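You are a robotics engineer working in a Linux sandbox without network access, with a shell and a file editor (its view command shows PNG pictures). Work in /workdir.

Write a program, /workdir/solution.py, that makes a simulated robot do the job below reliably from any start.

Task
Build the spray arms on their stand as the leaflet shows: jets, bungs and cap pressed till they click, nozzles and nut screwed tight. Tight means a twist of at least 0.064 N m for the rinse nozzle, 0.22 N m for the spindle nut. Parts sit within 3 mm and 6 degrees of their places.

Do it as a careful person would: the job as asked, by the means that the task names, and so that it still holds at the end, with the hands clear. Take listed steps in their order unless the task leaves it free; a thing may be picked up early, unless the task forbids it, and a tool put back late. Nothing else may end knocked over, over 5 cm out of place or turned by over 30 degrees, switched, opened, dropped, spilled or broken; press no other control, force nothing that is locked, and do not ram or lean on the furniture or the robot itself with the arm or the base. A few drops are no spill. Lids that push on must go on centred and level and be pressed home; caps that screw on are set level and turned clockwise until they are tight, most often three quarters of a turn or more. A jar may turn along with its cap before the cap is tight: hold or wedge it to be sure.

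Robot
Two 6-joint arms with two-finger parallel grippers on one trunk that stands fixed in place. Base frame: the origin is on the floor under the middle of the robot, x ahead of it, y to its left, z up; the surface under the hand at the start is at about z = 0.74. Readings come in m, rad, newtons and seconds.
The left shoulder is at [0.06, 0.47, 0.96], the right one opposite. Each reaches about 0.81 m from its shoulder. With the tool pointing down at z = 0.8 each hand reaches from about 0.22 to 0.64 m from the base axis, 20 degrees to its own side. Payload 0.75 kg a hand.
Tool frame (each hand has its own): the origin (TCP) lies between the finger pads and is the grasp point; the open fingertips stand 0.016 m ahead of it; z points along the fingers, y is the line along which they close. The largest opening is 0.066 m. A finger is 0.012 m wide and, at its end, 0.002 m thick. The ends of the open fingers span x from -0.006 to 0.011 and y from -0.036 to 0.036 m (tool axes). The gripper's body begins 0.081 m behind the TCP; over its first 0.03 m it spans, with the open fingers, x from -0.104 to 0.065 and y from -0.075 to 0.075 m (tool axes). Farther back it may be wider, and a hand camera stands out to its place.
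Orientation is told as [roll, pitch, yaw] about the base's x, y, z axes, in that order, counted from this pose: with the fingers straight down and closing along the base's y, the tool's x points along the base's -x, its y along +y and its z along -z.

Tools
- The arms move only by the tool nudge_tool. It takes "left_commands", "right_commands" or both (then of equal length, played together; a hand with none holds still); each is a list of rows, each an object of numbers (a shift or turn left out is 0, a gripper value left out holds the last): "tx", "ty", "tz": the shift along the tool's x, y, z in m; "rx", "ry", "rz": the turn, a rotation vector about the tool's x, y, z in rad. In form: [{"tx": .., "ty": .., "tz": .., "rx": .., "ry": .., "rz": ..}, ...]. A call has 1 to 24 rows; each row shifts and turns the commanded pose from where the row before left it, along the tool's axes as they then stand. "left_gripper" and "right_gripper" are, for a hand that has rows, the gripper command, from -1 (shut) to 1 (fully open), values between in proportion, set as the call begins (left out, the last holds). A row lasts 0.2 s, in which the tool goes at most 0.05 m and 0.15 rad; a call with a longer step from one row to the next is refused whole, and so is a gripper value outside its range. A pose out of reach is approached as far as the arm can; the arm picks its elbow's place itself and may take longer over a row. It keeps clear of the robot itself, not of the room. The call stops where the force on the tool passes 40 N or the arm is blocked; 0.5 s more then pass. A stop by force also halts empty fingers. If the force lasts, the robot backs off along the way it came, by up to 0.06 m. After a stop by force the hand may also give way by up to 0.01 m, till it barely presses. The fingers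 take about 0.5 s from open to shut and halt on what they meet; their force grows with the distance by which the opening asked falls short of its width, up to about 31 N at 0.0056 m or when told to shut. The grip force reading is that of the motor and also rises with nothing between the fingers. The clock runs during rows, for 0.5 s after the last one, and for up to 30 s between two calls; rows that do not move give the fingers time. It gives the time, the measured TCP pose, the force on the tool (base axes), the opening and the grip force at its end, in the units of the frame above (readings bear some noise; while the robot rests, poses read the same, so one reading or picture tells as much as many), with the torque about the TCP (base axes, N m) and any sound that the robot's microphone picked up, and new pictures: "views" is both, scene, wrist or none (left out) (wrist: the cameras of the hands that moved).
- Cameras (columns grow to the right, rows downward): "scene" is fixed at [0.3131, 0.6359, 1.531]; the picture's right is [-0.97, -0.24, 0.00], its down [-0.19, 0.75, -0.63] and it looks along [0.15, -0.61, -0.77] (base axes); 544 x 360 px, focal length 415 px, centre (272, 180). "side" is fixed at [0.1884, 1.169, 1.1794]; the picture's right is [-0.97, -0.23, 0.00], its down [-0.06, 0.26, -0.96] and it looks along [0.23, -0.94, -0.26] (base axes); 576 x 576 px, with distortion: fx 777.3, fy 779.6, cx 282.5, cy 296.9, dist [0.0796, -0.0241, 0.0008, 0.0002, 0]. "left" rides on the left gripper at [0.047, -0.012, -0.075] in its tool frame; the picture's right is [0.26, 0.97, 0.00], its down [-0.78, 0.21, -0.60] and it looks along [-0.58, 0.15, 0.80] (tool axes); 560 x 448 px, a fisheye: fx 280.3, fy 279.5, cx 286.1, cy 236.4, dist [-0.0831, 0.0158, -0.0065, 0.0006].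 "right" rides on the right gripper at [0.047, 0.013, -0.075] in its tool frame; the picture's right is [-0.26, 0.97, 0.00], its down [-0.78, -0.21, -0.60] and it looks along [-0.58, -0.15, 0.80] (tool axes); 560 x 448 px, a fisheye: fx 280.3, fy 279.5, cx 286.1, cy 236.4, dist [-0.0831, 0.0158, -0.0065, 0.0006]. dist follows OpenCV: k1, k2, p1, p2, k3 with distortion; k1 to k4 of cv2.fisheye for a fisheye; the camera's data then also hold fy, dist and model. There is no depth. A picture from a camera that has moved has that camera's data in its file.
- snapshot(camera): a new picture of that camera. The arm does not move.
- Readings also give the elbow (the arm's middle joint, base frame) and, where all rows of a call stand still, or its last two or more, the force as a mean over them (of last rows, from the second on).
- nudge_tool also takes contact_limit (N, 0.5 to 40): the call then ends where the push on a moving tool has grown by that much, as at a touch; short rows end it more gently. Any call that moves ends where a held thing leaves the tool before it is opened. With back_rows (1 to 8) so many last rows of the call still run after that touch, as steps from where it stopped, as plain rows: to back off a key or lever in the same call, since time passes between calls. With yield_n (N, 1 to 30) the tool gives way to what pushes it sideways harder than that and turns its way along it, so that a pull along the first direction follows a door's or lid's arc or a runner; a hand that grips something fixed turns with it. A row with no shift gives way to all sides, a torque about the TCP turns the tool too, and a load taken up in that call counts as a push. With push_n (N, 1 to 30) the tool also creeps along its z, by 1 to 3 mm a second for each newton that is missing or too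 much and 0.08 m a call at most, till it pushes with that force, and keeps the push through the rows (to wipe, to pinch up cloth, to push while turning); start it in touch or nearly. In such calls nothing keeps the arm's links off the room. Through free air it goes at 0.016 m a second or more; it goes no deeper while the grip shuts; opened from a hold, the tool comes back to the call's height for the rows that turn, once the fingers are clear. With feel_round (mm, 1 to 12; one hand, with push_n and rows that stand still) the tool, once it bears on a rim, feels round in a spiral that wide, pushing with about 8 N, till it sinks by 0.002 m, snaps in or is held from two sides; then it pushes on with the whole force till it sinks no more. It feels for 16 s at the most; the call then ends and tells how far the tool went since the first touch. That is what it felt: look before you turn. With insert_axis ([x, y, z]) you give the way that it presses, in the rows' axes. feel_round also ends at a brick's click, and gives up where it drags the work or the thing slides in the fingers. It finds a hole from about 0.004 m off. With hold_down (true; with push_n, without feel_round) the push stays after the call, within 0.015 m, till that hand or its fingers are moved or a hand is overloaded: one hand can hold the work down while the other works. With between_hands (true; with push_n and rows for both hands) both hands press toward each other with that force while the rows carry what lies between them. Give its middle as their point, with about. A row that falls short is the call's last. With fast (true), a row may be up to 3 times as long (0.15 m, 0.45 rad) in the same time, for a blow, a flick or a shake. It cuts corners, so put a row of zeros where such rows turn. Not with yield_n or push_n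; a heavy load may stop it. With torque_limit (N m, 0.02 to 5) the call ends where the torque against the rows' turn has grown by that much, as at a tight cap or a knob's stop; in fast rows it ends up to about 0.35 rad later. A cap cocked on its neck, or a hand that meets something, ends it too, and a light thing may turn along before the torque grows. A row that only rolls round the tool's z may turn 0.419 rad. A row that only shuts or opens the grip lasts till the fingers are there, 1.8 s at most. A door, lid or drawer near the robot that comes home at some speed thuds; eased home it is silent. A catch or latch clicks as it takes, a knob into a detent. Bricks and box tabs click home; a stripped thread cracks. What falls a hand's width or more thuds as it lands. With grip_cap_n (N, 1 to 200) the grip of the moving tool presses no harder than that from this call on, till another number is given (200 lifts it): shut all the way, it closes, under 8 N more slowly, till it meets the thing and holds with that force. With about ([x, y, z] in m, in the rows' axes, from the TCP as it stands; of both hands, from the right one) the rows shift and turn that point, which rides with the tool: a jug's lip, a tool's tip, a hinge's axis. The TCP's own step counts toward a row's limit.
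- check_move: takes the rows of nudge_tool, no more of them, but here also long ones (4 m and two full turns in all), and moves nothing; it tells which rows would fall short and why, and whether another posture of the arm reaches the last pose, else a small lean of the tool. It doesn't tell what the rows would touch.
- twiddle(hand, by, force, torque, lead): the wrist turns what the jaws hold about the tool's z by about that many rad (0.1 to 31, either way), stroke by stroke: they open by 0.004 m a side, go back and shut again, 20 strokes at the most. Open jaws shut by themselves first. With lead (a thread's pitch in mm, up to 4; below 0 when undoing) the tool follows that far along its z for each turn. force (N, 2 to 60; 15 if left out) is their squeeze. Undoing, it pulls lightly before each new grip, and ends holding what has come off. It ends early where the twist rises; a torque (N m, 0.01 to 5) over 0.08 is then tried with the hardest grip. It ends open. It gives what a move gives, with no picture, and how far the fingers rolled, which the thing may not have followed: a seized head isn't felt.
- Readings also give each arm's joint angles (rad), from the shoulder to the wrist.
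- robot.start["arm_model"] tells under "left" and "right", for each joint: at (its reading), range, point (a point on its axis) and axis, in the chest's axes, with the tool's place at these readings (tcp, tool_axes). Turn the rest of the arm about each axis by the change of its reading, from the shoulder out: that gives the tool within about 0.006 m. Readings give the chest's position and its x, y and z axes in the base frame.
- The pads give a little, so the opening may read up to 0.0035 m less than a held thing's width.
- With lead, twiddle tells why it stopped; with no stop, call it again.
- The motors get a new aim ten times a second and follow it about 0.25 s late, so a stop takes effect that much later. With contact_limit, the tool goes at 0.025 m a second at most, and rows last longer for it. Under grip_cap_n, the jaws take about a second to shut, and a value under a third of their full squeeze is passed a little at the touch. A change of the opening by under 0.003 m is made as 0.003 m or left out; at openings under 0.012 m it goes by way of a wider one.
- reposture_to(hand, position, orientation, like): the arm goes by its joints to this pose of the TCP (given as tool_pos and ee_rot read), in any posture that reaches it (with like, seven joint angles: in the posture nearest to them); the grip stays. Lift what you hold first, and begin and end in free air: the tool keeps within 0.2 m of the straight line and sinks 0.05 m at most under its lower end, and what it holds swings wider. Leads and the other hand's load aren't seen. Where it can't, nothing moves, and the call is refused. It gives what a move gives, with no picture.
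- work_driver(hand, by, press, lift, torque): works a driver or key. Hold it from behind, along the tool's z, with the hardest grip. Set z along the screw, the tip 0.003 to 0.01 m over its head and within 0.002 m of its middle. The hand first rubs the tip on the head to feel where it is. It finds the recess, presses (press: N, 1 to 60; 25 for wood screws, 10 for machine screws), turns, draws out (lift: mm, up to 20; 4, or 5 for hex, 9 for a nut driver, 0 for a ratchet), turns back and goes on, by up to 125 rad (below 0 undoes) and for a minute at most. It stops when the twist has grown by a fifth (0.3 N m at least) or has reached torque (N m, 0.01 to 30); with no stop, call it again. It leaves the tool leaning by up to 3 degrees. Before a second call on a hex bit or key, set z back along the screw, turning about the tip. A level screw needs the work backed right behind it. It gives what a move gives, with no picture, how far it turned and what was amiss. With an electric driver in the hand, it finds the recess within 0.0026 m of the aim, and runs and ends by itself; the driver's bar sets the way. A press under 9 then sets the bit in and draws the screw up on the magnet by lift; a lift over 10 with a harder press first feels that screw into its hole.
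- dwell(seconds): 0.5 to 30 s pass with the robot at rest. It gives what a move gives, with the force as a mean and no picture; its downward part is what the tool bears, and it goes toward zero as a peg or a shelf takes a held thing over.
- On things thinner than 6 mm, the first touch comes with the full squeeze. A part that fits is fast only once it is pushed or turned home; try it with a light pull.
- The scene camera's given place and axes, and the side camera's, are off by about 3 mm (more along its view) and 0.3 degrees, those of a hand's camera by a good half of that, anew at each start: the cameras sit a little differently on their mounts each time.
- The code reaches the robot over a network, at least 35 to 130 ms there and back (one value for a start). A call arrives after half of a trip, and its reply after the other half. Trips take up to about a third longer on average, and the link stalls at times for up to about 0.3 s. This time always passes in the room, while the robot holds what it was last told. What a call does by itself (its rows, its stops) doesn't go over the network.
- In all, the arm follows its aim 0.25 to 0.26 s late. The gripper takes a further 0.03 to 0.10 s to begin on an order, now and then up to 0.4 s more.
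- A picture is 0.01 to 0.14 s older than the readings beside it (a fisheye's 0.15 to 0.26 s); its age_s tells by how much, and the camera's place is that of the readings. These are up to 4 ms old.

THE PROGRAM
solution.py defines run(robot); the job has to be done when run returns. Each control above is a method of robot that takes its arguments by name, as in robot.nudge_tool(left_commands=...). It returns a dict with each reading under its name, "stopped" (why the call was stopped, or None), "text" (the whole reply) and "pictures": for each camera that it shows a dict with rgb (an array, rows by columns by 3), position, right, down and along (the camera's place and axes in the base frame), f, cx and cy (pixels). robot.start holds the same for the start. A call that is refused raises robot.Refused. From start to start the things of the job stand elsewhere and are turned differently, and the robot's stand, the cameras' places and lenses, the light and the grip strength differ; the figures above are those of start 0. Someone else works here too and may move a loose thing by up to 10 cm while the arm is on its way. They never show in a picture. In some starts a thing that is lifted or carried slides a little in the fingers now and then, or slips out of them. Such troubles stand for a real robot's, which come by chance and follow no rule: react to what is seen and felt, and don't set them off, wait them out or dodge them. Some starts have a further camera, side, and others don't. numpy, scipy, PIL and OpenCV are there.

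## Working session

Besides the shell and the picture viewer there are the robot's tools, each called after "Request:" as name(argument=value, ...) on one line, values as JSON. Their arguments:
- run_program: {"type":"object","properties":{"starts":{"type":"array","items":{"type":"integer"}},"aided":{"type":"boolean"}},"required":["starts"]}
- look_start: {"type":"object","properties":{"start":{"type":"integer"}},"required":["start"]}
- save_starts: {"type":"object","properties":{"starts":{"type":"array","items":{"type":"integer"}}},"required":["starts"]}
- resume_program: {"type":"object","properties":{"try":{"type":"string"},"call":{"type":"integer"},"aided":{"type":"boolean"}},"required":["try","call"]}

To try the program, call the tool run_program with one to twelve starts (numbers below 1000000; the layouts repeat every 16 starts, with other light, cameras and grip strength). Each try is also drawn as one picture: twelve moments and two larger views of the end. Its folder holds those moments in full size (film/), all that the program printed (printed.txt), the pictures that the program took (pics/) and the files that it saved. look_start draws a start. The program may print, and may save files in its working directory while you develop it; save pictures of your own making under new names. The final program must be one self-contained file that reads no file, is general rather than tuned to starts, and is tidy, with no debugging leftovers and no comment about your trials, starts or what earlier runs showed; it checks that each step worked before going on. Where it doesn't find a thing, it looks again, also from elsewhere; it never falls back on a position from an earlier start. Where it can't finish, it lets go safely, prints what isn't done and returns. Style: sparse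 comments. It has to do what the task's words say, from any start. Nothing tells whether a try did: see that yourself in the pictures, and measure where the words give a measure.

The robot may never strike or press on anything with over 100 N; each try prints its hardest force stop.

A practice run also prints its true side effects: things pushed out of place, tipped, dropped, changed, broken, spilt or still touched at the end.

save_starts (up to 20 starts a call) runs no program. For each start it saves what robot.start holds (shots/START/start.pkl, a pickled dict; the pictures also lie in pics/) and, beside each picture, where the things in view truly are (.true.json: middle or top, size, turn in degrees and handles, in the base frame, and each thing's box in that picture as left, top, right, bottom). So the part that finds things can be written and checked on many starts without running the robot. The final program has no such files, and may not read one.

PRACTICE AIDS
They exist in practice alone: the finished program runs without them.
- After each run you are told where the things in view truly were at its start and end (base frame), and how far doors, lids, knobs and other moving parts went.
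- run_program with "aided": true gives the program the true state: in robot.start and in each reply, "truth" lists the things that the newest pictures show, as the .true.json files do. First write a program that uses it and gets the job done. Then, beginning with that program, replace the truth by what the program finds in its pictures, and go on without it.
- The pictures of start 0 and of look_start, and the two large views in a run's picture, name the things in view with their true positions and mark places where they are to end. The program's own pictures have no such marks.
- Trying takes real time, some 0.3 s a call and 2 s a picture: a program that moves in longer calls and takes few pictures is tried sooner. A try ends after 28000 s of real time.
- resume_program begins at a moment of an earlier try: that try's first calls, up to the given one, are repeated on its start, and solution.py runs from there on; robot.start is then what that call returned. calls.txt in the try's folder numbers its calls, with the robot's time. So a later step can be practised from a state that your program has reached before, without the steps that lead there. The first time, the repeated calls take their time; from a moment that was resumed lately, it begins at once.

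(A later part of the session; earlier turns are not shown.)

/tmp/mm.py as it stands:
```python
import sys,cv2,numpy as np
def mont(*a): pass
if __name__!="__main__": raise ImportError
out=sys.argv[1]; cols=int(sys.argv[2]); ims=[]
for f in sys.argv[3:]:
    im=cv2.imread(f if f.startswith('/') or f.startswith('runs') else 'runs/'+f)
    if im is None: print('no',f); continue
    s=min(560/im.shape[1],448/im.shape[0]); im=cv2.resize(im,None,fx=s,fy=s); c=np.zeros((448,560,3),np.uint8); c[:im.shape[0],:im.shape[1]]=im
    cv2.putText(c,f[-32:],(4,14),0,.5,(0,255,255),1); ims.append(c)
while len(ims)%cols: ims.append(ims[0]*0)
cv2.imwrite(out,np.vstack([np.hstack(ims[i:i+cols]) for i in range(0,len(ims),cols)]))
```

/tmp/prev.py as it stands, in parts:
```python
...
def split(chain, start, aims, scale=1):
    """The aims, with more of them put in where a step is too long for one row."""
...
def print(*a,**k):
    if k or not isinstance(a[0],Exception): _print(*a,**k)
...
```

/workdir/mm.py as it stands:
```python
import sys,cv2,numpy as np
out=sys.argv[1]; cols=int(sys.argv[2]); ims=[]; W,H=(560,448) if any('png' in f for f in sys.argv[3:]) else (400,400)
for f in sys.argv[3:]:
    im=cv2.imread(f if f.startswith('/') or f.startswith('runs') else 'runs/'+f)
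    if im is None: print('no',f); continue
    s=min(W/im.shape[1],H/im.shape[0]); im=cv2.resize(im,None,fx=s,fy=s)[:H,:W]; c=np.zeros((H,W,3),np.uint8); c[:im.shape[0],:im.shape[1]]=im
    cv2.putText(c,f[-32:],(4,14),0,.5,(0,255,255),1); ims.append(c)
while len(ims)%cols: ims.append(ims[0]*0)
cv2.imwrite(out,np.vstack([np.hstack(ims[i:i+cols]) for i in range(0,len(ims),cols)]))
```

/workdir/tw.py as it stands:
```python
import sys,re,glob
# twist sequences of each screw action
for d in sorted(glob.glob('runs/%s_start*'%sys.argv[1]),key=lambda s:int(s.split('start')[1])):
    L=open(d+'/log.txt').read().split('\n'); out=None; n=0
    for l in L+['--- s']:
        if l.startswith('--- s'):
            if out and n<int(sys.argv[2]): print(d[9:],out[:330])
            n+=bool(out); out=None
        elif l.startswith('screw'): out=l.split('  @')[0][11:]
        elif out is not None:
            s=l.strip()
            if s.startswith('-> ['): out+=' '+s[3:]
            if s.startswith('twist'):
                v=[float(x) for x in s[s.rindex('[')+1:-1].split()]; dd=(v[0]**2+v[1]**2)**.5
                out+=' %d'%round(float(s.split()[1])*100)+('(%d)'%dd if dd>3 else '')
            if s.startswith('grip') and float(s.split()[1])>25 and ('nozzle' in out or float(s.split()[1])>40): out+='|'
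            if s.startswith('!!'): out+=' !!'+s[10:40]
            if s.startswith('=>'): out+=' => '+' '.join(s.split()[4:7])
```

Request:
run_program(starts=[1,6,9,11,13,14,0,2,4,5,7,12], aided=true)

```text
start 1: the program ran to its end; ended at 824 s after 369 calls; force stops 0; side effects: none; picture: runs/029_start1/film.png
truly, at the start (base frame, m): spindle stand middle [0.57, 0.019, 0.801], turned -111.0 degrees; wide wash arm middle [0.54, 0.332, 0.753], turned 0.0 degrees; narrow rinse arm middle [0.54, -0.337, 0.751], turned 0.0 degrees; bearing ring middle [0.54, -0.218, 0.755], turned 90.0 degrees; bearing ring middle [0.54, -0.272, 0.755], turned 90.0 degrees; spacer sleeve middle [0.422, -0.248, 0.754], turned -5.0 degrees; wash jet middle [0.465, 0.265, 0.756], turned 90.0 degrees; wash jet middle [0.465, 0.22, 0.756], turned 90.0 degrees; wash jet middle [0.504, 0.432, 0.747], turned -124.0 degrees; wash jet middle [0.515, 0.22, 0.756], turned 90.0 degrees; wash jet middle [0.565, 0.293, 0.751], turned -54.0 degrees; wash jet middle [0.565, 0.22, 0.756], turned 90.0 degrees; end bung middle [0.62, 0.265, 0.756], turned 90.0 degrees; end bung middle [0.62, 0.22, 0.756], turned 90.0 degrees; rinse nozzle middle [0.442, -0.193, 0.754], turned -158.0 degrees; rinse nozzle middle [0.507, -0.391, 0.75], turned 79.0 degrees
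truly, at the end (base frame, m): spindle stand middle [0.447, 0.033, 0.801], turned -101.0 degrees; wide wash arm middle [0.446, 0.033, 0.781], turned -102.0 degrees; narrow rinse arm middle [0.54, -0.337, 0.751], turned 0.0 degrees; bearing ring middle [0.446, 0.033, 0.768], turned 109.0 degrees; bearing ring middle [0.54, -0.272, 0.755], turned 90.0 degrees; spacer sleeve middle [0.422, -0.248, 0.754], turned -5.0 degrees; wash jet middle [0.461, 0.104, 0.793], turned 138.0 degrees; wash jet middle [0.468, 0.135, 0.793], turned 38.0 degrees; wash jet middle [0.432, -0.037, 0.793], turned 169.0 degrees; wash jet middle [0.455, 0.072, 0.793], turned 138.0 degrees; wash jet middle [0.425, -0.068, 0.793], turned 126.0 degrees; wash jet middle [0.438, -0.006, 0.793], turned 7.0 degrees; end bung middle [0.475, 0.166, 0.793], turned -15.0 degrees; end bung middle [0.418, -0.099, 0.793], turned 39.0 degrees; rinse nozzle middle [0.442, -0.193, 0.754], turned -158.0 degrees; rinse nozzle middle [0.507, -0.391, 0.75], turned 79.0 degrees
undone [] t 824

start 6: the program ran to its end; ended at 980 s after 405 calls; force stops 0; side effects: none; picture: runs/029_start6/film.png
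truly, at the start (base frame, m): spindle stand middle [0.503, -0.014, 0.801], turned -62.0 degrees; wide wash arm middle [0.49, 0.332, 0.753], turned 0.0 degrees; narrow rinse arm middle [0.49, -0.337, 0.751], turned 0.0 degrees; bearing ring middle [0.49, -0.218, 0.755], turned 90.0 degrees; bearing ring middle [0.49, -0.272, 0.755], turned 90.0 degrees; spacer sleeve middle [0.55, -0.218, 0.754], turned 90.0 degrees; wash jet middle [0.483, 0.4, 0.747], turned 83.0 degrees; wash jet middle [0.415, 0.22, 0.756], turned 90.0 degrees; wash jet middle [0.377, 0.246, 0.751], turned -37.0 degrees; wash jet middle [0.465, 0.22, 0.756], turned 90.0 degrees; wash jet middle [0.461, 0.405, 0.747], turned -148.0 degrees; wash jet middle [0.515, 0.22, 0.756], turned 90.0 degrees; end bung middle [0.511, 0.413, 0.751], turned -6.0 degrees; end bung middle [0.582, 0.163, 0.75], turned 172.0 degrees; rinse nozzle middle [0.39, -0.22, 0.756], turned 90.0 degrees; rinse nozzle middle [0.561, -0.395, 0.75], turned 130.0 degrees
truly, at the end (base frame, m): spindle stand middle [0.394, 0.039, 0.801], turned -89.0 degrees; wide wash arm middle [0.394, 0.038, 0.781], turned -89.0 degrees; narrow rinse arm middle [0.49, -0.337, 0.751], turned 0.0 degrees; bearing ring middle [0.49, -0.218, 0.755], turned 90.0 degrees; bearing ring middle [0.394, 0.038, 0.768], turned 111.0 degrees; spacer sleeve middle [0.55, -0.218, 0.754], turned 90.0 degrees; wash jet middle [0.395, -0.002, 0.793], turned -168.0 degrees; wash jet middle [0.392, 0.142, 0.793], turned 92.0 degrees; wash jet middle [0.395, -0.034, 0.793], turned -144.0 degrees; wash jet middle [0.393, 0.078, 0.793], turned 21.0 degrees; wash jet middle [0.396, -0.066, 0.793], turned 31.0 degrees; wash jet middle [0.393, 0.11, 0.793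], turned 142.0 degrees; end bung middle [0.397, -0.098, 0.793], turned -177.0 degrees; end bung middle [0.391, 0.174, 0.793], turned 111.0 degrees; rinse nozzle middle [0.39, -0.22, 0.756], turned 90.0 degrees; rinse nozzle middle [0.561, -0.395, 0.75], turned 130.0 degrees
undone [] t 980

start 9: the program ran to its end; ended at 3115 s after 1155 calls; force stops 1, the hardest at 40 N; side effects: none; picture: runs/029_start9/film.png
truly, at the start (base frame, m): spindle stand middle [0.493, -0.007, 0.801], turned 9.0 degrees; wide wash arm middle [0.44, 0.332, 0.753], turned 0.0 degrees; narrow rinse arm middle [0.434, -0.34, 0.751], turned -1.0 degrees; bearing ring middle [0.435, -0.221, 0.755], turned 89.0 degrees; bearing ring middle [0.435, -0.275, 0.755], turned 89.0 degrees; spacer sleeve middle [0.504, -0.165, 0.75], turned -171.0 degrees; wash jet middle [0.467, 0.394, 0.747], turned 14.0 degrees; wash jet middle [0.365, 0.22, 0.756], turned 90.0 degrees; wash jet middle [0.415, 0.265, 0.756], turned 90.0 degrees; wash jet middle [0.415, 0.22, 0.756], turned 90.0 degrees; wash jet middle [0.463, 0.292, 0.751], turned 8.0 degrees; wash jet middle [0.465, 0.22, 0.756], turned 90.0 degrees; end bung middle [0.52, 0.265, 0.756], turned 90.0 degrees; end bung middle [0.527, 0.193, 0.754], turned -164.0 degrees; rinse nozzle middle [0.401, -0.421, 0.75], turned 157.0 degrees; rinse nozzle middle [0.395, -0.161, 0.75], turned -148.0 degrees
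truly, at the end (base frame, m): spindle stand middle [0.409, 0.022, 0.801], turned 38.0 degrees; wide wash arm middle [0.409, 0.021, 0.781], turned -142.0 degrees; narrow rinse arm middle [0.434, -0.34, 0.751], turned -1.0 degrees; bearing ring middle [0.435, -0.221, 0.755], turned 89.0 degrees; bearing ring middle [0.409, 0.022, 0.768], turned 108.0 degrees; spacer sleeve middle [0.504, -0.165, 0.75], turned -171.0 degrees; wash jet middle [0.465, 0.393, 0.748], turned -167.0 degrees; wash jet middle [0.352, -0.023, 0.793], turned 47.0 degrees; wash jet middle [0.377, -0.003, 0.793], turned -2.0 degrees; wash jet middle [0.326, -0.042, 0.793], turned -12.0 degrees; wash jet middle [0.44, 0.046, 0.793], turned 55.0 degrees; wash jet middle [0.491, 0.085, 0.793], turned 24.0 degrees; end bung middle [0.516, 0.105, 0.793], turned 88.0 degrees; end bung middle [0.301, -0.062, 0.793], turned -116.0 degrees; rinse nozzle middle [0.401, -0.421, 0.75], turned 157.0 degrees; rinse nozzle middle [0.395, -0.161, 0.75], turned -148.0 degrees
undone ['jet'] t 3114

start 11: the program ran to its end; ended at 1263 s after 533 calls; force stops 0; side effects: none; picture: runs/029_start11/film.png
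truly, at the start (base frame, m): spindle stand middle [0.502, -0.026, 0.801], turned -87.0 degrees; wide wash arm middle [0.447, 0.284, 0.753], turned 4.0 degrees; narrow rinse arm middle [0.44, -0.387, 0.751], turned 0.0 degrees; bearing ring middle [0.44, -0.268, 0.755], turned 90.0 degrees; bearing ring middle [0.44, -0.322, 0.755], turned 90.0 degrees; spacer sleeve middle [0.49, -0.274, 0.754], turned 140.0 degrees; wash jet middle [0.34, 0.218, 0.751], turned -70.0 degrees; wash jet middle [0.381, 0.167, 0.756], turned 94.0 degrees; wash jet middle [0.449, 0.21, 0.751], turned -28.0 degrees; wash jet middle [0.431, 0.171, 0.756], turned 94.0 degrees; wash jet middle [0.437, 0.366, 0.747], turned 15.0 degrees; wash jet middle [0.48, 0.174, 0.756], turned 94.0 degrees; end bung middle [0.509, 0.23, 0.754], turned 4.0 degrees; end bung middle [0.529, 0.108, 0.751], turned 172.0 degrees; rinse nozzle middle [0.5, -0.199, 0.75], turned -44.0 degrees; rinse nozzle middle [0.351, -0.25, 0.754], turned -87.0 degrees
truly, at the end (base frame, m): spindle stand middle [0.335, -0.029, 0.801], turned -88.0 degrees; wide wash arm middle [0.335, -0.028, 0.781], turned -89.0 degrees; narrow rinse arm middle [0.44, -0.386, 0.751], turned 0.0 degrees; bearing ring middle [0.335, -0.029, 0.768], turned 177.0 degrees; bearing ring middle [0.44, -0.321, 0.755], turned 90.0 degrees; spacer sleeve middle [0.489, -0.272, 0.754], turned 140.0 degrees; wash jet middle [0.333, 0.044, 0.793], turned 89.0 degrees; wash jet middle [0.336, -0.068, 0.793], turned 74.0 degrees; wash jet middle [0.334, 0.012, 0.793], turned -168.0 degrees; wash jet middle [0.338, -0.132, 0.793], turned 162.0 degrees; wash jet middle [0.333, 0.076, 0.793], turned -79.0 degrees; wash jet middle [0.337, -0.1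, 0.793], turned 112.0 degrees; end bung middle [0.332, 0.107, 0.793], turned 171.0 degrees; end bung middle [0.339, -0.164, 0.793], turned -125.0 degrees; rinse nozzle middle [0.5, -0.199, 0.75], turned -44.0 degrees; rinse nozzle middle [0.35, -0.249, 0.754], turned -87.0 degrees
undone [] t 1264

start 13: the program ran to its end; ended at 865 s after 392 calls; force stops 0; side effects: none; picture: runs/029_start13/film.png
truly, at the start (base frame, m): spindle stand middle [0.514, -0.058, 0.801], turned -83.0 degrees; wide wash arm middle [0.44, 0.282, 0.753], turned 0.0 degrees; narrow rinse arm middle [0.44, -0.387, 0.751], turned 0.0 degrees; bearing ring middle [0.44, -0.268, 0.755], turned 90.0 degrees; bearing ring middle [0.44, -0.322, 0.755], turned 90.0 degrees; spacer sleeve middle [0.327, -0.332, 0.754], turned -11.0 degrees; wash jet middle [0.365, 0.215, 0.756], turned 90.0 degrees; wash jet middle [0.365, 0.17, 0.756], turned 90.0 degrees; wash jet middle [0.471, 0.356, 0.747], turned 100.0 degrees; wash jet middle [0.415, 0.17, 0.756], turned 90.0 degrees; wash jet middle [0.358, 0.349, 0.75], turned 83.0 degrees; wash jet middle [0.465, 0.17, 0.756], turned 90.0 degrees; end bung middle [0.52, 0.215, 0.756], turned 90.0 degrees; end bung middle [0.519, 0.098, 0.75], turned 56.0 degrees; rinse nozzle middle [0.36, -0.473, 0.75], turned 169.0 degrees; rinse nozzle middle [0.395, -0.21, 0.75], turned -14.0 degrees
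truly, at the end (base frame, m): spindle stand middle [0.321, 0.009, 0.801], turned -98.0 degrees; wide wash arm middle [0.321, 0.009, 0.781], turned -98.0 degrees; narrow rinse arm middle [0.433, -0.387, 0.751], turned 2.0 degrees; bearing ring middle [0.436, -0.269, 0.756], turned 69.0 degrees; bearing ring middle [0.321, 0.008, 0.768], turned 87.0 degrees; spacer sleeve middle [0.317, -0.336, 0.754], turned -8.0 degrees; wash jet middle [0.316, -0.031, 0.793], turned 43.0 degrees; wash jet middle [0.337, 0.112, 0.793], turned 93.0 degrees; wash jet middle [0.327, 0.049, 0.793], turned -59.0 degrees; wash jet middle [0.311, -0.062, 0.793], turned 13.0 degrees; wash jet middle [0.332, 0.08, 0.793], turned 49.0 degrees; wash jet middle [0.306, -0.094, 0.793], turned 72.0 degrees; end bung middle [0.342, 0.143, 0.793], turned 2.0 degrees; end bung middle [0.301, -0.126, 0.794], turned -6.0 degrees; rinse nozzle middle [0.36, -0.473, 0.75], turned 169.0 degrees; rinse nozzle middle [0.395, -0.21, 0.75], turned -14.0 degrees
undone [] t 865

start 14: the program ran to its end; ended at 817 s after 363 calls; force stops 0; side effects: none; picture: runs/029_start14/film.png
truly, at the start (base frame, m): spindle stand middle [0.483, -0.019, 0.801], turned -10.0 degrees; wide wash arm middle [0.446, 0.289, 0.753], turned 0.0 degrees; narrow rinse arm middle [0.44, -0.387, 0.751], turned 0.0 degrees; bearing ring middle [0.44, -0.268, 0.755], turned 90.0 degrees; bearing ring middle [0.44, -0.322, 0.755], turned 90.0 degrees; spacer sleeve middle [0.5, -0.268, 0.754], turned 90.0 degrees; wash jet middle [0.371, 0.222, 0.756], turned 90.0 degrees; wash jet middle [0.37, 0.177, 0.756], turned 90.0 degrees; wash jet middle [0.402, 0.209, 0.751], turned 7.0 degrees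; wash jet middle [0.42, 0.177, 0.756], turned 90.0 degrees; wash jet middle [0.336, 0.21, 0.751], turned 5.0 degrees; wash jet middle [0.47, 0.176, 0.756], turned 90.0 degrees; end bung middle [0.509, 0.236, 0.754], turned -42.0 degrees; end bung middle [0.518, 0.148, 0.754], turned 109.0 degrees; rinse nozzle middle [0.474, -0.175, 0.75], turned -53.0 degrees; rinse nozzle middle [0.33, -0.237, 0.754], turned 153.0 degrees
truly, at the end (base frame, m): spindle stand middle [0.405, -0.007, 0.801], turned -10.0 degrees; wide wash arm middle [0.404, -0.007, 0.781], turned -10.0 degrees; narrow rinse arm middle [0.44, -0.387, 0.751], turned 0.0 degrees; bearing ring middle [0.405, -0.008, 0.768], turned 130.0 degrees; bearing ring middle [0.44, -0.322, 0.755], turned 90.0 degrees; spacer sleeve middle [0.5, -0.268, 0.754], turned 90.0 degrees; wash jet middle [0.444, -0.014, 0.793], turned -90.0 degrees; wash jet middle [0.302, 0.011, 0.793], turned -8.0 degrees; wash jet middle [0.507, -0.025, 0.793], turned 54.0 degrees; wash jet middle [0.365, 0.0, 0.793], turned 120.0 degrees; wash jet middle [0.475, -0.02, 0.793], turned 24.0 degrees; wash jet middle [0.334, 0.005, 0.793], turned 69.0 degrees; end bung middle [0.271, 0.016, 0.793], turned 18.0 degrees; end bung middle [0.538, -0.031, 0.793], turned 134.0 degrees; rinse nozzle middle [0.474, -0.175, 0.75], turned -53.0 degrees; rinse nozzle middle [0.33, -0.237, 0.754], turned 153.0 degrees
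undone [] t 817

start 0: the program ran to its end; ended at 786 s after 347 calls; force stops 0; side effects: none; picture: runs/029_start0/film.png
truly, at the start (base frame, m): spindle stand middle [0.46, -0.044, 0.801], turned -90.0 degrees; wide wash arm middle [0.446, 0.291, 0.753], turned 0.0 degrees; narrow rinse arm middle [0.44, -0.387, 0.751], turned 0.0 degrees; bearing ring middle [0.44, -0.268, 0.755], turned 90.0 degrees; bearing ring middle [0.44, -0.322, 0.755], turned 90.0 degrees; spacer sleeve middle [0.366, -0.335, 0.754], turned 13.0 degrees; wash jet middle [0.333, 0.218, 0.751], turned -66.0 degrees; wash jet middle [0.371, 0.179, 0.756], turned 90.0 degrees; wash jet middle [0.4, 0.249, 0.751], turned -153.0 degrees; wash jet middle [0.421, 0.179, 0.756], turned 90.0 degrees; wash jet middle [0.45, 0.223, 0.751], turned -123.0 degrees; wash jet middle [0.471, 0.179, 0.756], turned 90.0 degrees; end bung middle [0.508, 0.24, 0.754], turned -103.0 degrees; end bung middle [0.524, 0.112, 0.75], turned 56.0 degrees; rinse nozzle middle [0.284, -0.188, 0.75], turned 81.0 degrees; rinse nozzle middle [0.385, -0.449, 0.749], turned -178.0 degrees
truly, at the end (base frame, m): spindle stand middle [0.347, 0.002, 0.801], turned -100.0 degrees; wide wash arm middle [0.347, 0.002, 0.781], turned -100.0 degrees; narrow rinse arm middle [0.44, -0.387, 0.751], turned 0.0 degrees; bearing ring middle [0.347, 0.001, 0.768], turned 130.0 degrees; bearing ring middle [0.44, -0.322, 0.755], turned 90.0 degrees; spacer sleeve middle [0.366, -0.335, 0.754], turned 13.0 degrees; wash jet middle [0.34, -0.037, 0.793], turned 113.0 degrees; wash jet middle [0.365, 0.104, 0.793], turned 101.0 degrees; wash jet middle [0.36, 0.073, 0.793], turned 111.0 degrees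; wash jet middle [0.334, -0.069, 0.793], turned -118.0 degrees; wash jet middle [0.354, 0.041, 0.793], turned -129.0 degrees; wash jet middle [0.328, -0.1, 0.793], turned 69.0 degrees; end bung middle [0.371, 0.136, 0.793], turned 157.0 degrees; end bung middle [0.323, -0.132, 0.793], turned 56.0 degrees; rinse nozzle middle [0.284, -0.188, 0.75], turned 81.0 degrees; rinse nozzle middle [0.385, -0.449, 0.749], turned -178.0 degrees
undone [] t 786

start 2: the program ran to its end; ended at 2277 s after 835 calls; force stops 0; side effects: none; picture: runs/029_start2/film.png
truly, at the start (base frame, m): spindle stand middle [0.465, 0.033, 0.801], turned -95.0 degrees; wide wash arm middle [0.44, 0.332, 0.753], turned 0.0 degrees; narrow rinse arm middle [0.44, -0.337, 0.751], turned 0.0 degrees; bearing ring middle [0.44, -0.218, 0.755], turned 90.0 degrees; bearing ring middle [0.44, -0.272, 0.755], turned 90.0 degrees; spacer sleeve middle [0.5, -0.218, 0.754], turned 90.0 degrees; wash jet middle [0.365, 0.265, 0.756], turned 90.0 degrees; wash jet middle [0.365, 0.22, 0.756], turned 90.0 degrees; wash jet middle [0.415, 0.394, 0.747], turned -167.0 degrees; wash jet middle [0.415, 0.22, 0.756], turned 90.0 degrees; wash jet middle [0.437, 0.264, 0.751], turned -62.0 degrees; wash jet middle [0.465, 0.22, 0.756], turned 90.0 degrees; end bung middle [0.52, 0.265, 0.756], turned 90.0 degrees; end bung middle [0.625, 0.13, 0.75], turned -89.0 degrees; rinse nozzle middle [0.334, -0.14, 0.75], turned 38.0 degrees; rinse nozzle middle [0.413, -0.16, 0.749], turned 2.0 degrees
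truly, at the end (base frame, m): spindle stand middle [0.312, 0.045, 0.801], turned -82.0 degrees; wide wash arm middle [0.312, 0.044, 0.781], turned -82.0 degrees; narrow rinse arm middle [0.44, -0.337, 0.751], turned 0.0 degrees; bearing ring middle [0.44, -0.218, 0.755], turned 90.0 degrees; bearing ring middle [0.312, 0.044, 0.768], turned 138.0 degrees; spacer sleeve middle [0.5, -0.218, 0.754], turned 90.0 degrees; wash jet middle [0.307, 0.084, 0.793], turned 23.0 degrees; wash jet middle [0.318, 0.005, 0.793], turned 89.0 degrees; wash jet middle [0.369, 0.326, 0.752], turned -28.0 degrees; wash jet middle [0.298, 0.147, 0.793], turned 100.0 degrees; wash jet middle [0.303, 0.116, 0.793], turned 65.0 degrees; wash jet middle [0.322, -0.027, 0.793], turned 41.0 degrees; end bung middle [0.294, 0.179, 0.792], turned 62.0 degrees; end bung middle [0.331, -0.09, 0.793], turned -160.0 degrees; rinse nozzle middle [0.334, -0.14, 0.75], turned 38.0 degrees; rinse nozzle middle [0.413, -0.16, 0.749], turned 2.0 degrees
undone ['jet', 'jet'] t 2277

start 4: the program ran to its end; ended at 1381 s after 587 calls; force stops 4, the hardest at 43 N; side effects: none; picture: runs/029_start4/film.png
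truly, at the start (base frame, m): spindle stand middle [0.48, -0.089, 0.801], turned 34.0 degrees; wide wash arm middle [0.442, 0.245, 0.753], turned 0.0 degrees; narrow rinse arm middle [0.44, -0.437, 0.751], turned 0.0 degrees; bearing ring middle [0.44, -0.318, 0.755], turned 90.0 degrees; bearing ring middle [0.44, -0.372, 0.755], turned 90.0 degrees; spacer sleeve middle [0.5, -0.318, 0.754], turned 90.0 degrees; wash jet middle [0.44, 0.194, 0.751], turned 95.0 degrees; wash jet middle [0.367, 0.133, 0.756], turned 90.0 degrees; wash jet middle [0.336, 0.201, 0.751], turned 53.0 degrees; wash jet middle [0.417, 0.133, 0.756], turned 90.0 degrees; wash jet middle [0.491, 0.191, 0.751], turned 137.0 degrees; wash jet middle [0.467, 0.133, 0.756], turned 90.0 degrees; end bung middle [0.416, 0.282, 0.754], turned -81.0 degrees; end bung middle [0.522, 0.133, 0.756], turned 90.0 degrees; rinse nozzle middle [0.395, -0.336, 0.754], turned 169.0 degrees; rinse nozzle middle [0.368, -0.264, 0.75], turned 175.0 degrees
truly, at the end (base frame, m): spindle stand middle [0.381, -0.051, 0.801], turned 10.0 degrees; wide wash arm middle [0.381, -0.051, 0.781], turned -170.0 degrees; narrow rinse arm middle [0.441, -0.441, 0.751], turned 2.0 degrees; bearing ring middle [0.382, -0.051, 0.768], turned 132.0 degrees; bearing ring middle [0.44, -0.372, 0.755], turned 90.0 degrees; spacer sleeve middle [0.5, -0.318, 0.754], turned 90.0 degrees; wash jet middle [0.42, -0.043, 0.793], turned 103.0 degrees; wash jet middle [0.31, -0.064, 0.793], turned 93.0 degrees; wash jet middle [0.483, -0.032, 0.793], turned 121.0 degrees; wash jet middle [0.278, -0.07, 0.793], turned 130.0 degrees; wash jet middle [0.452, -0.038, 0.793], turned -11.0 degrees; wash jet middle [0.341, -0.058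, 0.793], turned 120.0 degrees; end bung middle [0.247, -0.075, 0.793], turned -69.0 degrees; end bung middle [0.515, -0.026, 0.794], turned 112.0 degrees; rinse nozzle middle [0.395, -0.336, 0.754], turned 169.0 degrees; rinse nozzle middle [0.368, -0.264, 0.75], turned 175.0 degrees
undone [] t 1381

start 5: the program ran to its end; ended at 728 s after 316 calls; force stops 0; side effects: none; picture: runs/029_start5/film.png
truly, at the start (base frame, m): spindle stand middle [0.485, 0.006, 0.801], turned 175.0 degrees; wide wash arm middle [0.431, 0.313, 0.753], turned 4.0 degrees; narrow rinse arm middle [0.44, -0.337, 0.751], turned 0.0 degrees; bearing ring middle [0.44, -0.218, 0.755], turned 90.0 degrees; bearing ring middle [0.44, -0.272, 0.755], turned 90.0 degrees; spacer sleeve middle [0.321, -0.194, 0.754], turned -111.0 degrees; wash jet middle [0.362, 0.266, 0.751], turned -24.0 degrees; wash jet middle [0.365, 0.195, 0.756], turned 94.0 degrees; wash jet middle [0.421, 0.396, 0.747], turned 11.0 degrees; wash jet middle [0.415, 0.199, 0.756], turned 94.0 degrees; wash jet middle [0.429, 0.248, 0.751], turned 46.0 degrees; wash jet middle [0.465, 0.203, 0.756], turned 94.0 degrees; end bung middle [0.516, 0.252, 0.756], turned 94.0 degrees; end bung middle [0.52, 0.207, 0.756], turned 94.0 degrees; rinse nozzle middle [0.476, -0.159, 0.749], turned 0.0 degrees; rinse nozzle middle [0.369, -0.155, 0.749], turned -1.0 degrees
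truly, at the end (base frame, m): spindle stand middle [0.423, 0.015, 0.801], turned 176.0 degrees; wide wash arm middle [0.422, 0.015, 0.781], turned -4.0 degrees; narrow rinse arm middle [0.44, -0.337, 0.751], turned 0.0 degrees; bearing ring middle [0.44, -0.218, 0.755], turned 90.0 degrees; bearing ring middle [0.423, 0.015, 0.768], turned 105.0 degrees; spacer sleeve middle [0.321, -0.194, 0.754], turned -111.0 degrees; wash jet middle [0.462, 0.012, 0.793], turned 94.0 degrees; wash jet middle [0.318, 0.023, 0.793], turned 91.0 degrees; wash jet middle [0.494, 0.01, 0.793], turned -85.0 degrees; wash jet middle [0.382, 0.018, 0.793], turned 111.0 degrees; wash jet middle [0.526, 0.007, 0.793], turned 61.0 degrees; wash jet middle [0.35, 0.02, 0.793], turned 142.0 degrees; end bung middle [0.558, 0.005, 0.793], turned -20.0 degrees; end bung middle [0.287, 0.025, 0.793], turned 131.0 degrees; rinse nozzle middle [0.476, -0.159, 0.749], turned 0.0 degrees; rinse nozzle middle [0.369, -0.155, 0.749], turned -1.0 degrees
undone [] t 728

start 7: the program ran to its end; ended at 819 s after 383 calls; force stops 0; side effects: none; picture: runs/029_start7/film.png
truly, at the start (base frame, m): spindle stand middle [0.472, -0.025, 0.801], turned -85.0 degrees; wide wash arm middle [0.44, 0.282, 0.753], turned 0.0 degrees; narrow rinse arm middle [0.44, -0.387, 0.751], turned 0.0 degrees; bearing ring middle [0.44, -0.268, 0.755], turned 90.0 degrees; bearing ring middle [0.44, -0.322, 0.755], turned 90.0 degrees; spacer sleeve middle [0.5, -0.214, 0.75], turned 0.0 degrees; wash jet middle [0.365, 0.215, 0.756], turned 90.0 degrees; wash jet middle [0.365, 0.17, 0.756], turned 90.0 degrees; wash jet middle [0.48, 0.344, 0.747], turned 98.0 degrees; wash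 jet middle [0.415, 0.17, 0.756], turned 90.0 degrees; wash jet middle [0.465, 0.215, 0.756], turned 90.0 degrees; wash jet middle [0.465, 0.17, 0.756], turned 90.0 degrees; end bung middle [0.52, 0.215, 0.756], turned 90.0 degrees; end bung middle [0.63, 0.093, 0.75], turned 41.0 degrees; rinse nozzle middle [0.315, -0.297, 0.754], turned 128.0 degrees; rinse nozzle middle [0.406, -0.197, 0.75], turned -8.0 degrees
truly, at the end (base frame, m): spindle stand middle [0.34, -0.001, 0.801], turned -95.0 degrees; wide wash arm middle [0.341, -0.001, 0.781], turned -95.0 degrees; narrow rinse arm middle [0.44, -0.385, 0.751], turned 0.0 degrees; bearing ring middle [0.44, -0.267, 0.755], turned 90.0 degrees; bearing ring middle [0.34, -0.002, 0.768], turned 145.0 degrees; spacer sleeve middle [0.5, -0.214, 0.75], turned 0.0 degrees; wash jet middle [0.347, 0.071, 0.793], turned 133.0 degrees; wash jet middle [0.337, -0.041, 0.793], turned 106.0 degrees; wash jet middle [0.344, 0.039, 0.793], turned 40.0 degrees; wash jet middle [0.35, 0.103, 0.793], turned 73.0 degrees; wash jet middle [0.334, -0.072, 0.793], turned 3.0 degrees; wash jet middle [0.331, -0.104, 0.793], turned 44.0 degrees; end bung middle [0.353, 0.135, 0.793], turned -4.0 degrees; end bung middle [0.328, -0.136, 0.793], turned 34.0 degrees; rinse nozzle middle [0.315, -0.295, 0.754], turned 128.0 degrees; rinse nozzle middle [0.406, -0.197, 0.75], turned -8.0 degrees
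undone [] t 819

start 12: the program ran to its end; ended at 1057 s after 479 calls; force stops 0; side effects: none; picture: runs/029_start12/film.png
truly, at the start (base frame, m): spindle stand middle [0.543, -0.031, 0.801], turned -90.0 degrees; wide wash arm middle [0.49, 0.282, 0.753], turned 0.0 degrees; narrow rinse arm middle [0.485, -0.395, 0.751], turned 2.0 degrees; bearing ring middle [0.481, -0.276, 0.755], turned 92.0 degrees; bearing ring middle [0.483, -0.33, 0.755], turned 92.0 degrees; spacer sleeve middle [0.545, -0.185, 0.75], turned -85.0 degrees; wash jet middle [0.44, 0.342, 0.747], turned 41.0 degrees; wash jet middle [0.415, 0.17, 0.756], turned 90.0 degrees; wash jet middle [0.445, 0.206, 0.751], turned -97.0 degrees; wash jet middle [0.465, 0.17, 0.756], turned 90.0 degrees; wash jet middle [0.528, 0.244, 0.751], turned -5.0 degrees; wash jet middle [0.515, 0.17, 0.756], turned 90.0 degrees; end bung middle [0.581, 0.246, 0.755], turned 159.0 degrees; end bung middle [0.572, 0.116, 0.75], turned -17.0 degrees; rinse nozzle middle [0.475, -0.195, 0.75], turned -157.0 degrees; rinse nozzle middle [0.532, -0.245, 0.754], turned -121.0 degrees
truly, at the end (base frame, m): spindle stand middle [0.399, -0.006, 0.801], turned -99.0 degrees; wide wash arm middle [0.399, -0.005, 0.781], turned -99.0 degrees; narrow rinse arm middle [0.485, -0.395, 0.751], turned 2.0 degrees; bearing ring middle [0.481, -0.276, 0.755], turned 92.0 degrees; bearing ring middle [0.399, -0.006, 0.768], turned 133.0 degrees; spacer sleeve middle [0.545, -0.185, 0.75], turned -85.0 degrees; wash jet middle [0.387, -0.076, 0.793], turned 137.0 degrees; wash jet middle [0.416, 0.097, 0.793], turned 41.0 degrees; wash jet middle [0.393, -0.045, 0.793], turned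 -147.0 degrees; wash jet middle [0.405, 0.034, 0.793], turned 22.0 degrees; wash jet middle [0.382, -0.108, 0.793], turned 150.0 degrees; wash jet middle [0.41, 0.066, 0.793], turned 121.0 degrees; end bung middle [0.377, -0.14, 0.793], turned 64.0 degrees; end bung middle [0.421, 0.129, 0.793], turned 93.0 degrees; rinse nozzle middle [0.475, -0.195, 0.75], turned -157.0 degrees; rinse nozzle middle [0.532, -0.245, 0.754], turned -121.0 degrees
undone [] t 1057
```

```bash
cd /workdir; cat > tri.py <<'E'
import glob,sys,numpy as np
R=[dict(eval(l),start=f.split('start')[1].split('/')[0]) for f in glob.glob('runs/%s_start*/trials.txt'%sys.argv[1]) for l in open(f)]
R=[r for r in R if len(r['rec'])>=2]
print(len(R))
for kind in('jet','bung'):
  for cross in (0,1):
    S=[r for r in R if r['kind']==kind and (r['cross']>.6)==cross and abs(r['tilt'])<20]
    a=np.array([r['rec'][0] for r in S]); b=np.array([r['rec'][1] for r in S]); c=np.array([r['rec'][2 if len(r['rec'])>2 else 1] for r in S])
    ok=c[:,2]<3.6
    print(kind,'cross',cross,len(S),'drift',(b-a).mean(0).round(2),(b-a).std(0).round(2),'in: final',c[ok].mean(0).round(2),c[ok].std(0).round(2))
    for lo,hi in((-4,-1.8),(-1.8,-1.1),(-1.1,-.4),(-.4,.4),(.4,1.1),(1.1,1.8),(1.8,4)):
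        m=(b[:,0]>lo)&(b[:,0]<=hi)&(np.abs(b[:,1])<1.3)
        print('   r',lo,hi,'%d/%d'%(ok[m].sum(),m.sum()),'z fail',np.sort(c[m&~ok,2]).round(1),'z ok',c[m&ok,2].mean().round(1) if (m&ok).any() else '')
    P=np.array([r['pivot'] for r in S if 'pivot' in r]); print('   pivot |y| mrad pct',np.percentile(np.abs(P[:,4]),[50,90,100]).round(0))
    L=[r for r in S if r['last']]; print('   last: first peck ok',sum(r['rec'][min(2,len(r['rec'])-1)][2]<3.6 for r in L),'/',len(L),'ok',sum(r['ok'] for r in L))
S=[r for r in R if abs(r['tilt'])>=20]
print('tilted',len(S))
for r in S: print(r['start'],r['kind'],r['x'],r['tilt'],r['cross'],int(r['last']),int(r['ok']),np.round(r['rec'][:3],1).tolist()) if len(sys.argv)>2 else 0
E
python3 tri.py 029
```

```text
317
jet cross 0 47 drift [ 0.12 -0.11 -6.34] [0.83 0.37 2.64] in: final [-0.3  -0.08  0.62] [0.52 0.3  1.07]
   r -4 -1.8 0/0 z fail [] z ok 
   r -1.8 -1.1 5/5 z fail [] z ok 1.1
   r -1.1 -0.4 9/9 z fail [] z ok 0.7
   r -0.4 0.4 18/18 z fail [] z ok 0.6
   r 0.4 1.1 4/4 z fail [] z ok 0.3
   r 1.1 1.8 3/5 z fail [6.8 7.2] z ok 0.8
   r 1.8 4 0/3 z fail [ 7.   7.6 33. ] z ok 
   pivot |y| mrad pct [ 5. 35. 73.]
   last: first peck ok 15 / 16 ok 16
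jet cross 1 78 drift [ 0.12  0.16 -6.13] [0.81 0.43 1.88] in: final [-0.46  0.09  0.83] [0.62 0.37 0.71]
   r -4 -1.8 1/2 z fail [7.1] z ok 0.5
   r -1.8 -1.1 2/3 z fail [4.5] z ok 0.5
   r -1.1 -0.4 19/19 z fail [] z ok 0.8
   r -0.4 0.4 25/25 z fail [] z ok 1.0
   r 0.4 1.1 10/10 z fail [] z ok 0.8
   r 1.1 1.8 3/3 z fail [] z ok 1.1
   r 1.8 4 1/9 z fail [ 6.4  7.2  7.5  7.9  8.2  8.5  8.8 10. ] z ok 0.8
   pivot |y| mrad pct [ 4. 22. 92.]
   last: first peck ok 24 / 26 ok 25
bung cross 0 8 drift [ 0.5  -0.   -5.17] [0.46 0.64 1.23] in: final [0.65 1.   3.43] [0.48 0.25 0.11]
   r -4 -1.8 0/0 z fail [] z ok 
   r -1.8 -1.1 0/0 z fail [] z ok 
   r -1.1 -0.4 0/0 z fail [] z ok 
   r -0.4 0.4 1/2 z fail [4.9] z ok 3.5
   r 0.4 1.1 1/4 z fail [3.9 5.2 6.5] z ok 3.3
   r 1.1 1.8 0/0 z fail [] z ok 
   r 1.8 4 0/0 z fail [] z ok 
   pivot |y| mrad pct [12. 17. 18.]
   last: first peck ok 2 / 6 ok 2
bung cross 1 41 drift [ 0.43  0.14 -5.49] [0.77 0.47 1.3 ] in: final [-5.09  0.01  2.44] [17.41  0.69  2.64]
   r -4 -1.8 0/0 z fail [] z ok 
   r -1.8 -1.1 0/1 z fail [4.7] z ok 
   r -1.1 -0.4 3/5 z fail [4.5 5.4] z ok 2.5
   r -0.4 0.4 4/11 z fail [3.8 4.  4.2 4.2 4.3 4.9 5. ] z ok 3.5
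   r 0.4 1.1 3/10 z fail [3.8 4.1 4.4 4.4 4.4 4.4 4.7] z ok 3.5
   r 1.1 1.8 1/4 z fail [3.6 4.2 4.9] z ok 3.3
   r 1.8 4 0/5 z fail [3.9 5.4 5.5 6.1 7.6] z ok 
   pivot |y| mrad pct [ 4. 12. 21.]
   last: first peck ok 7 / 17 ok 11
tilted 143
```

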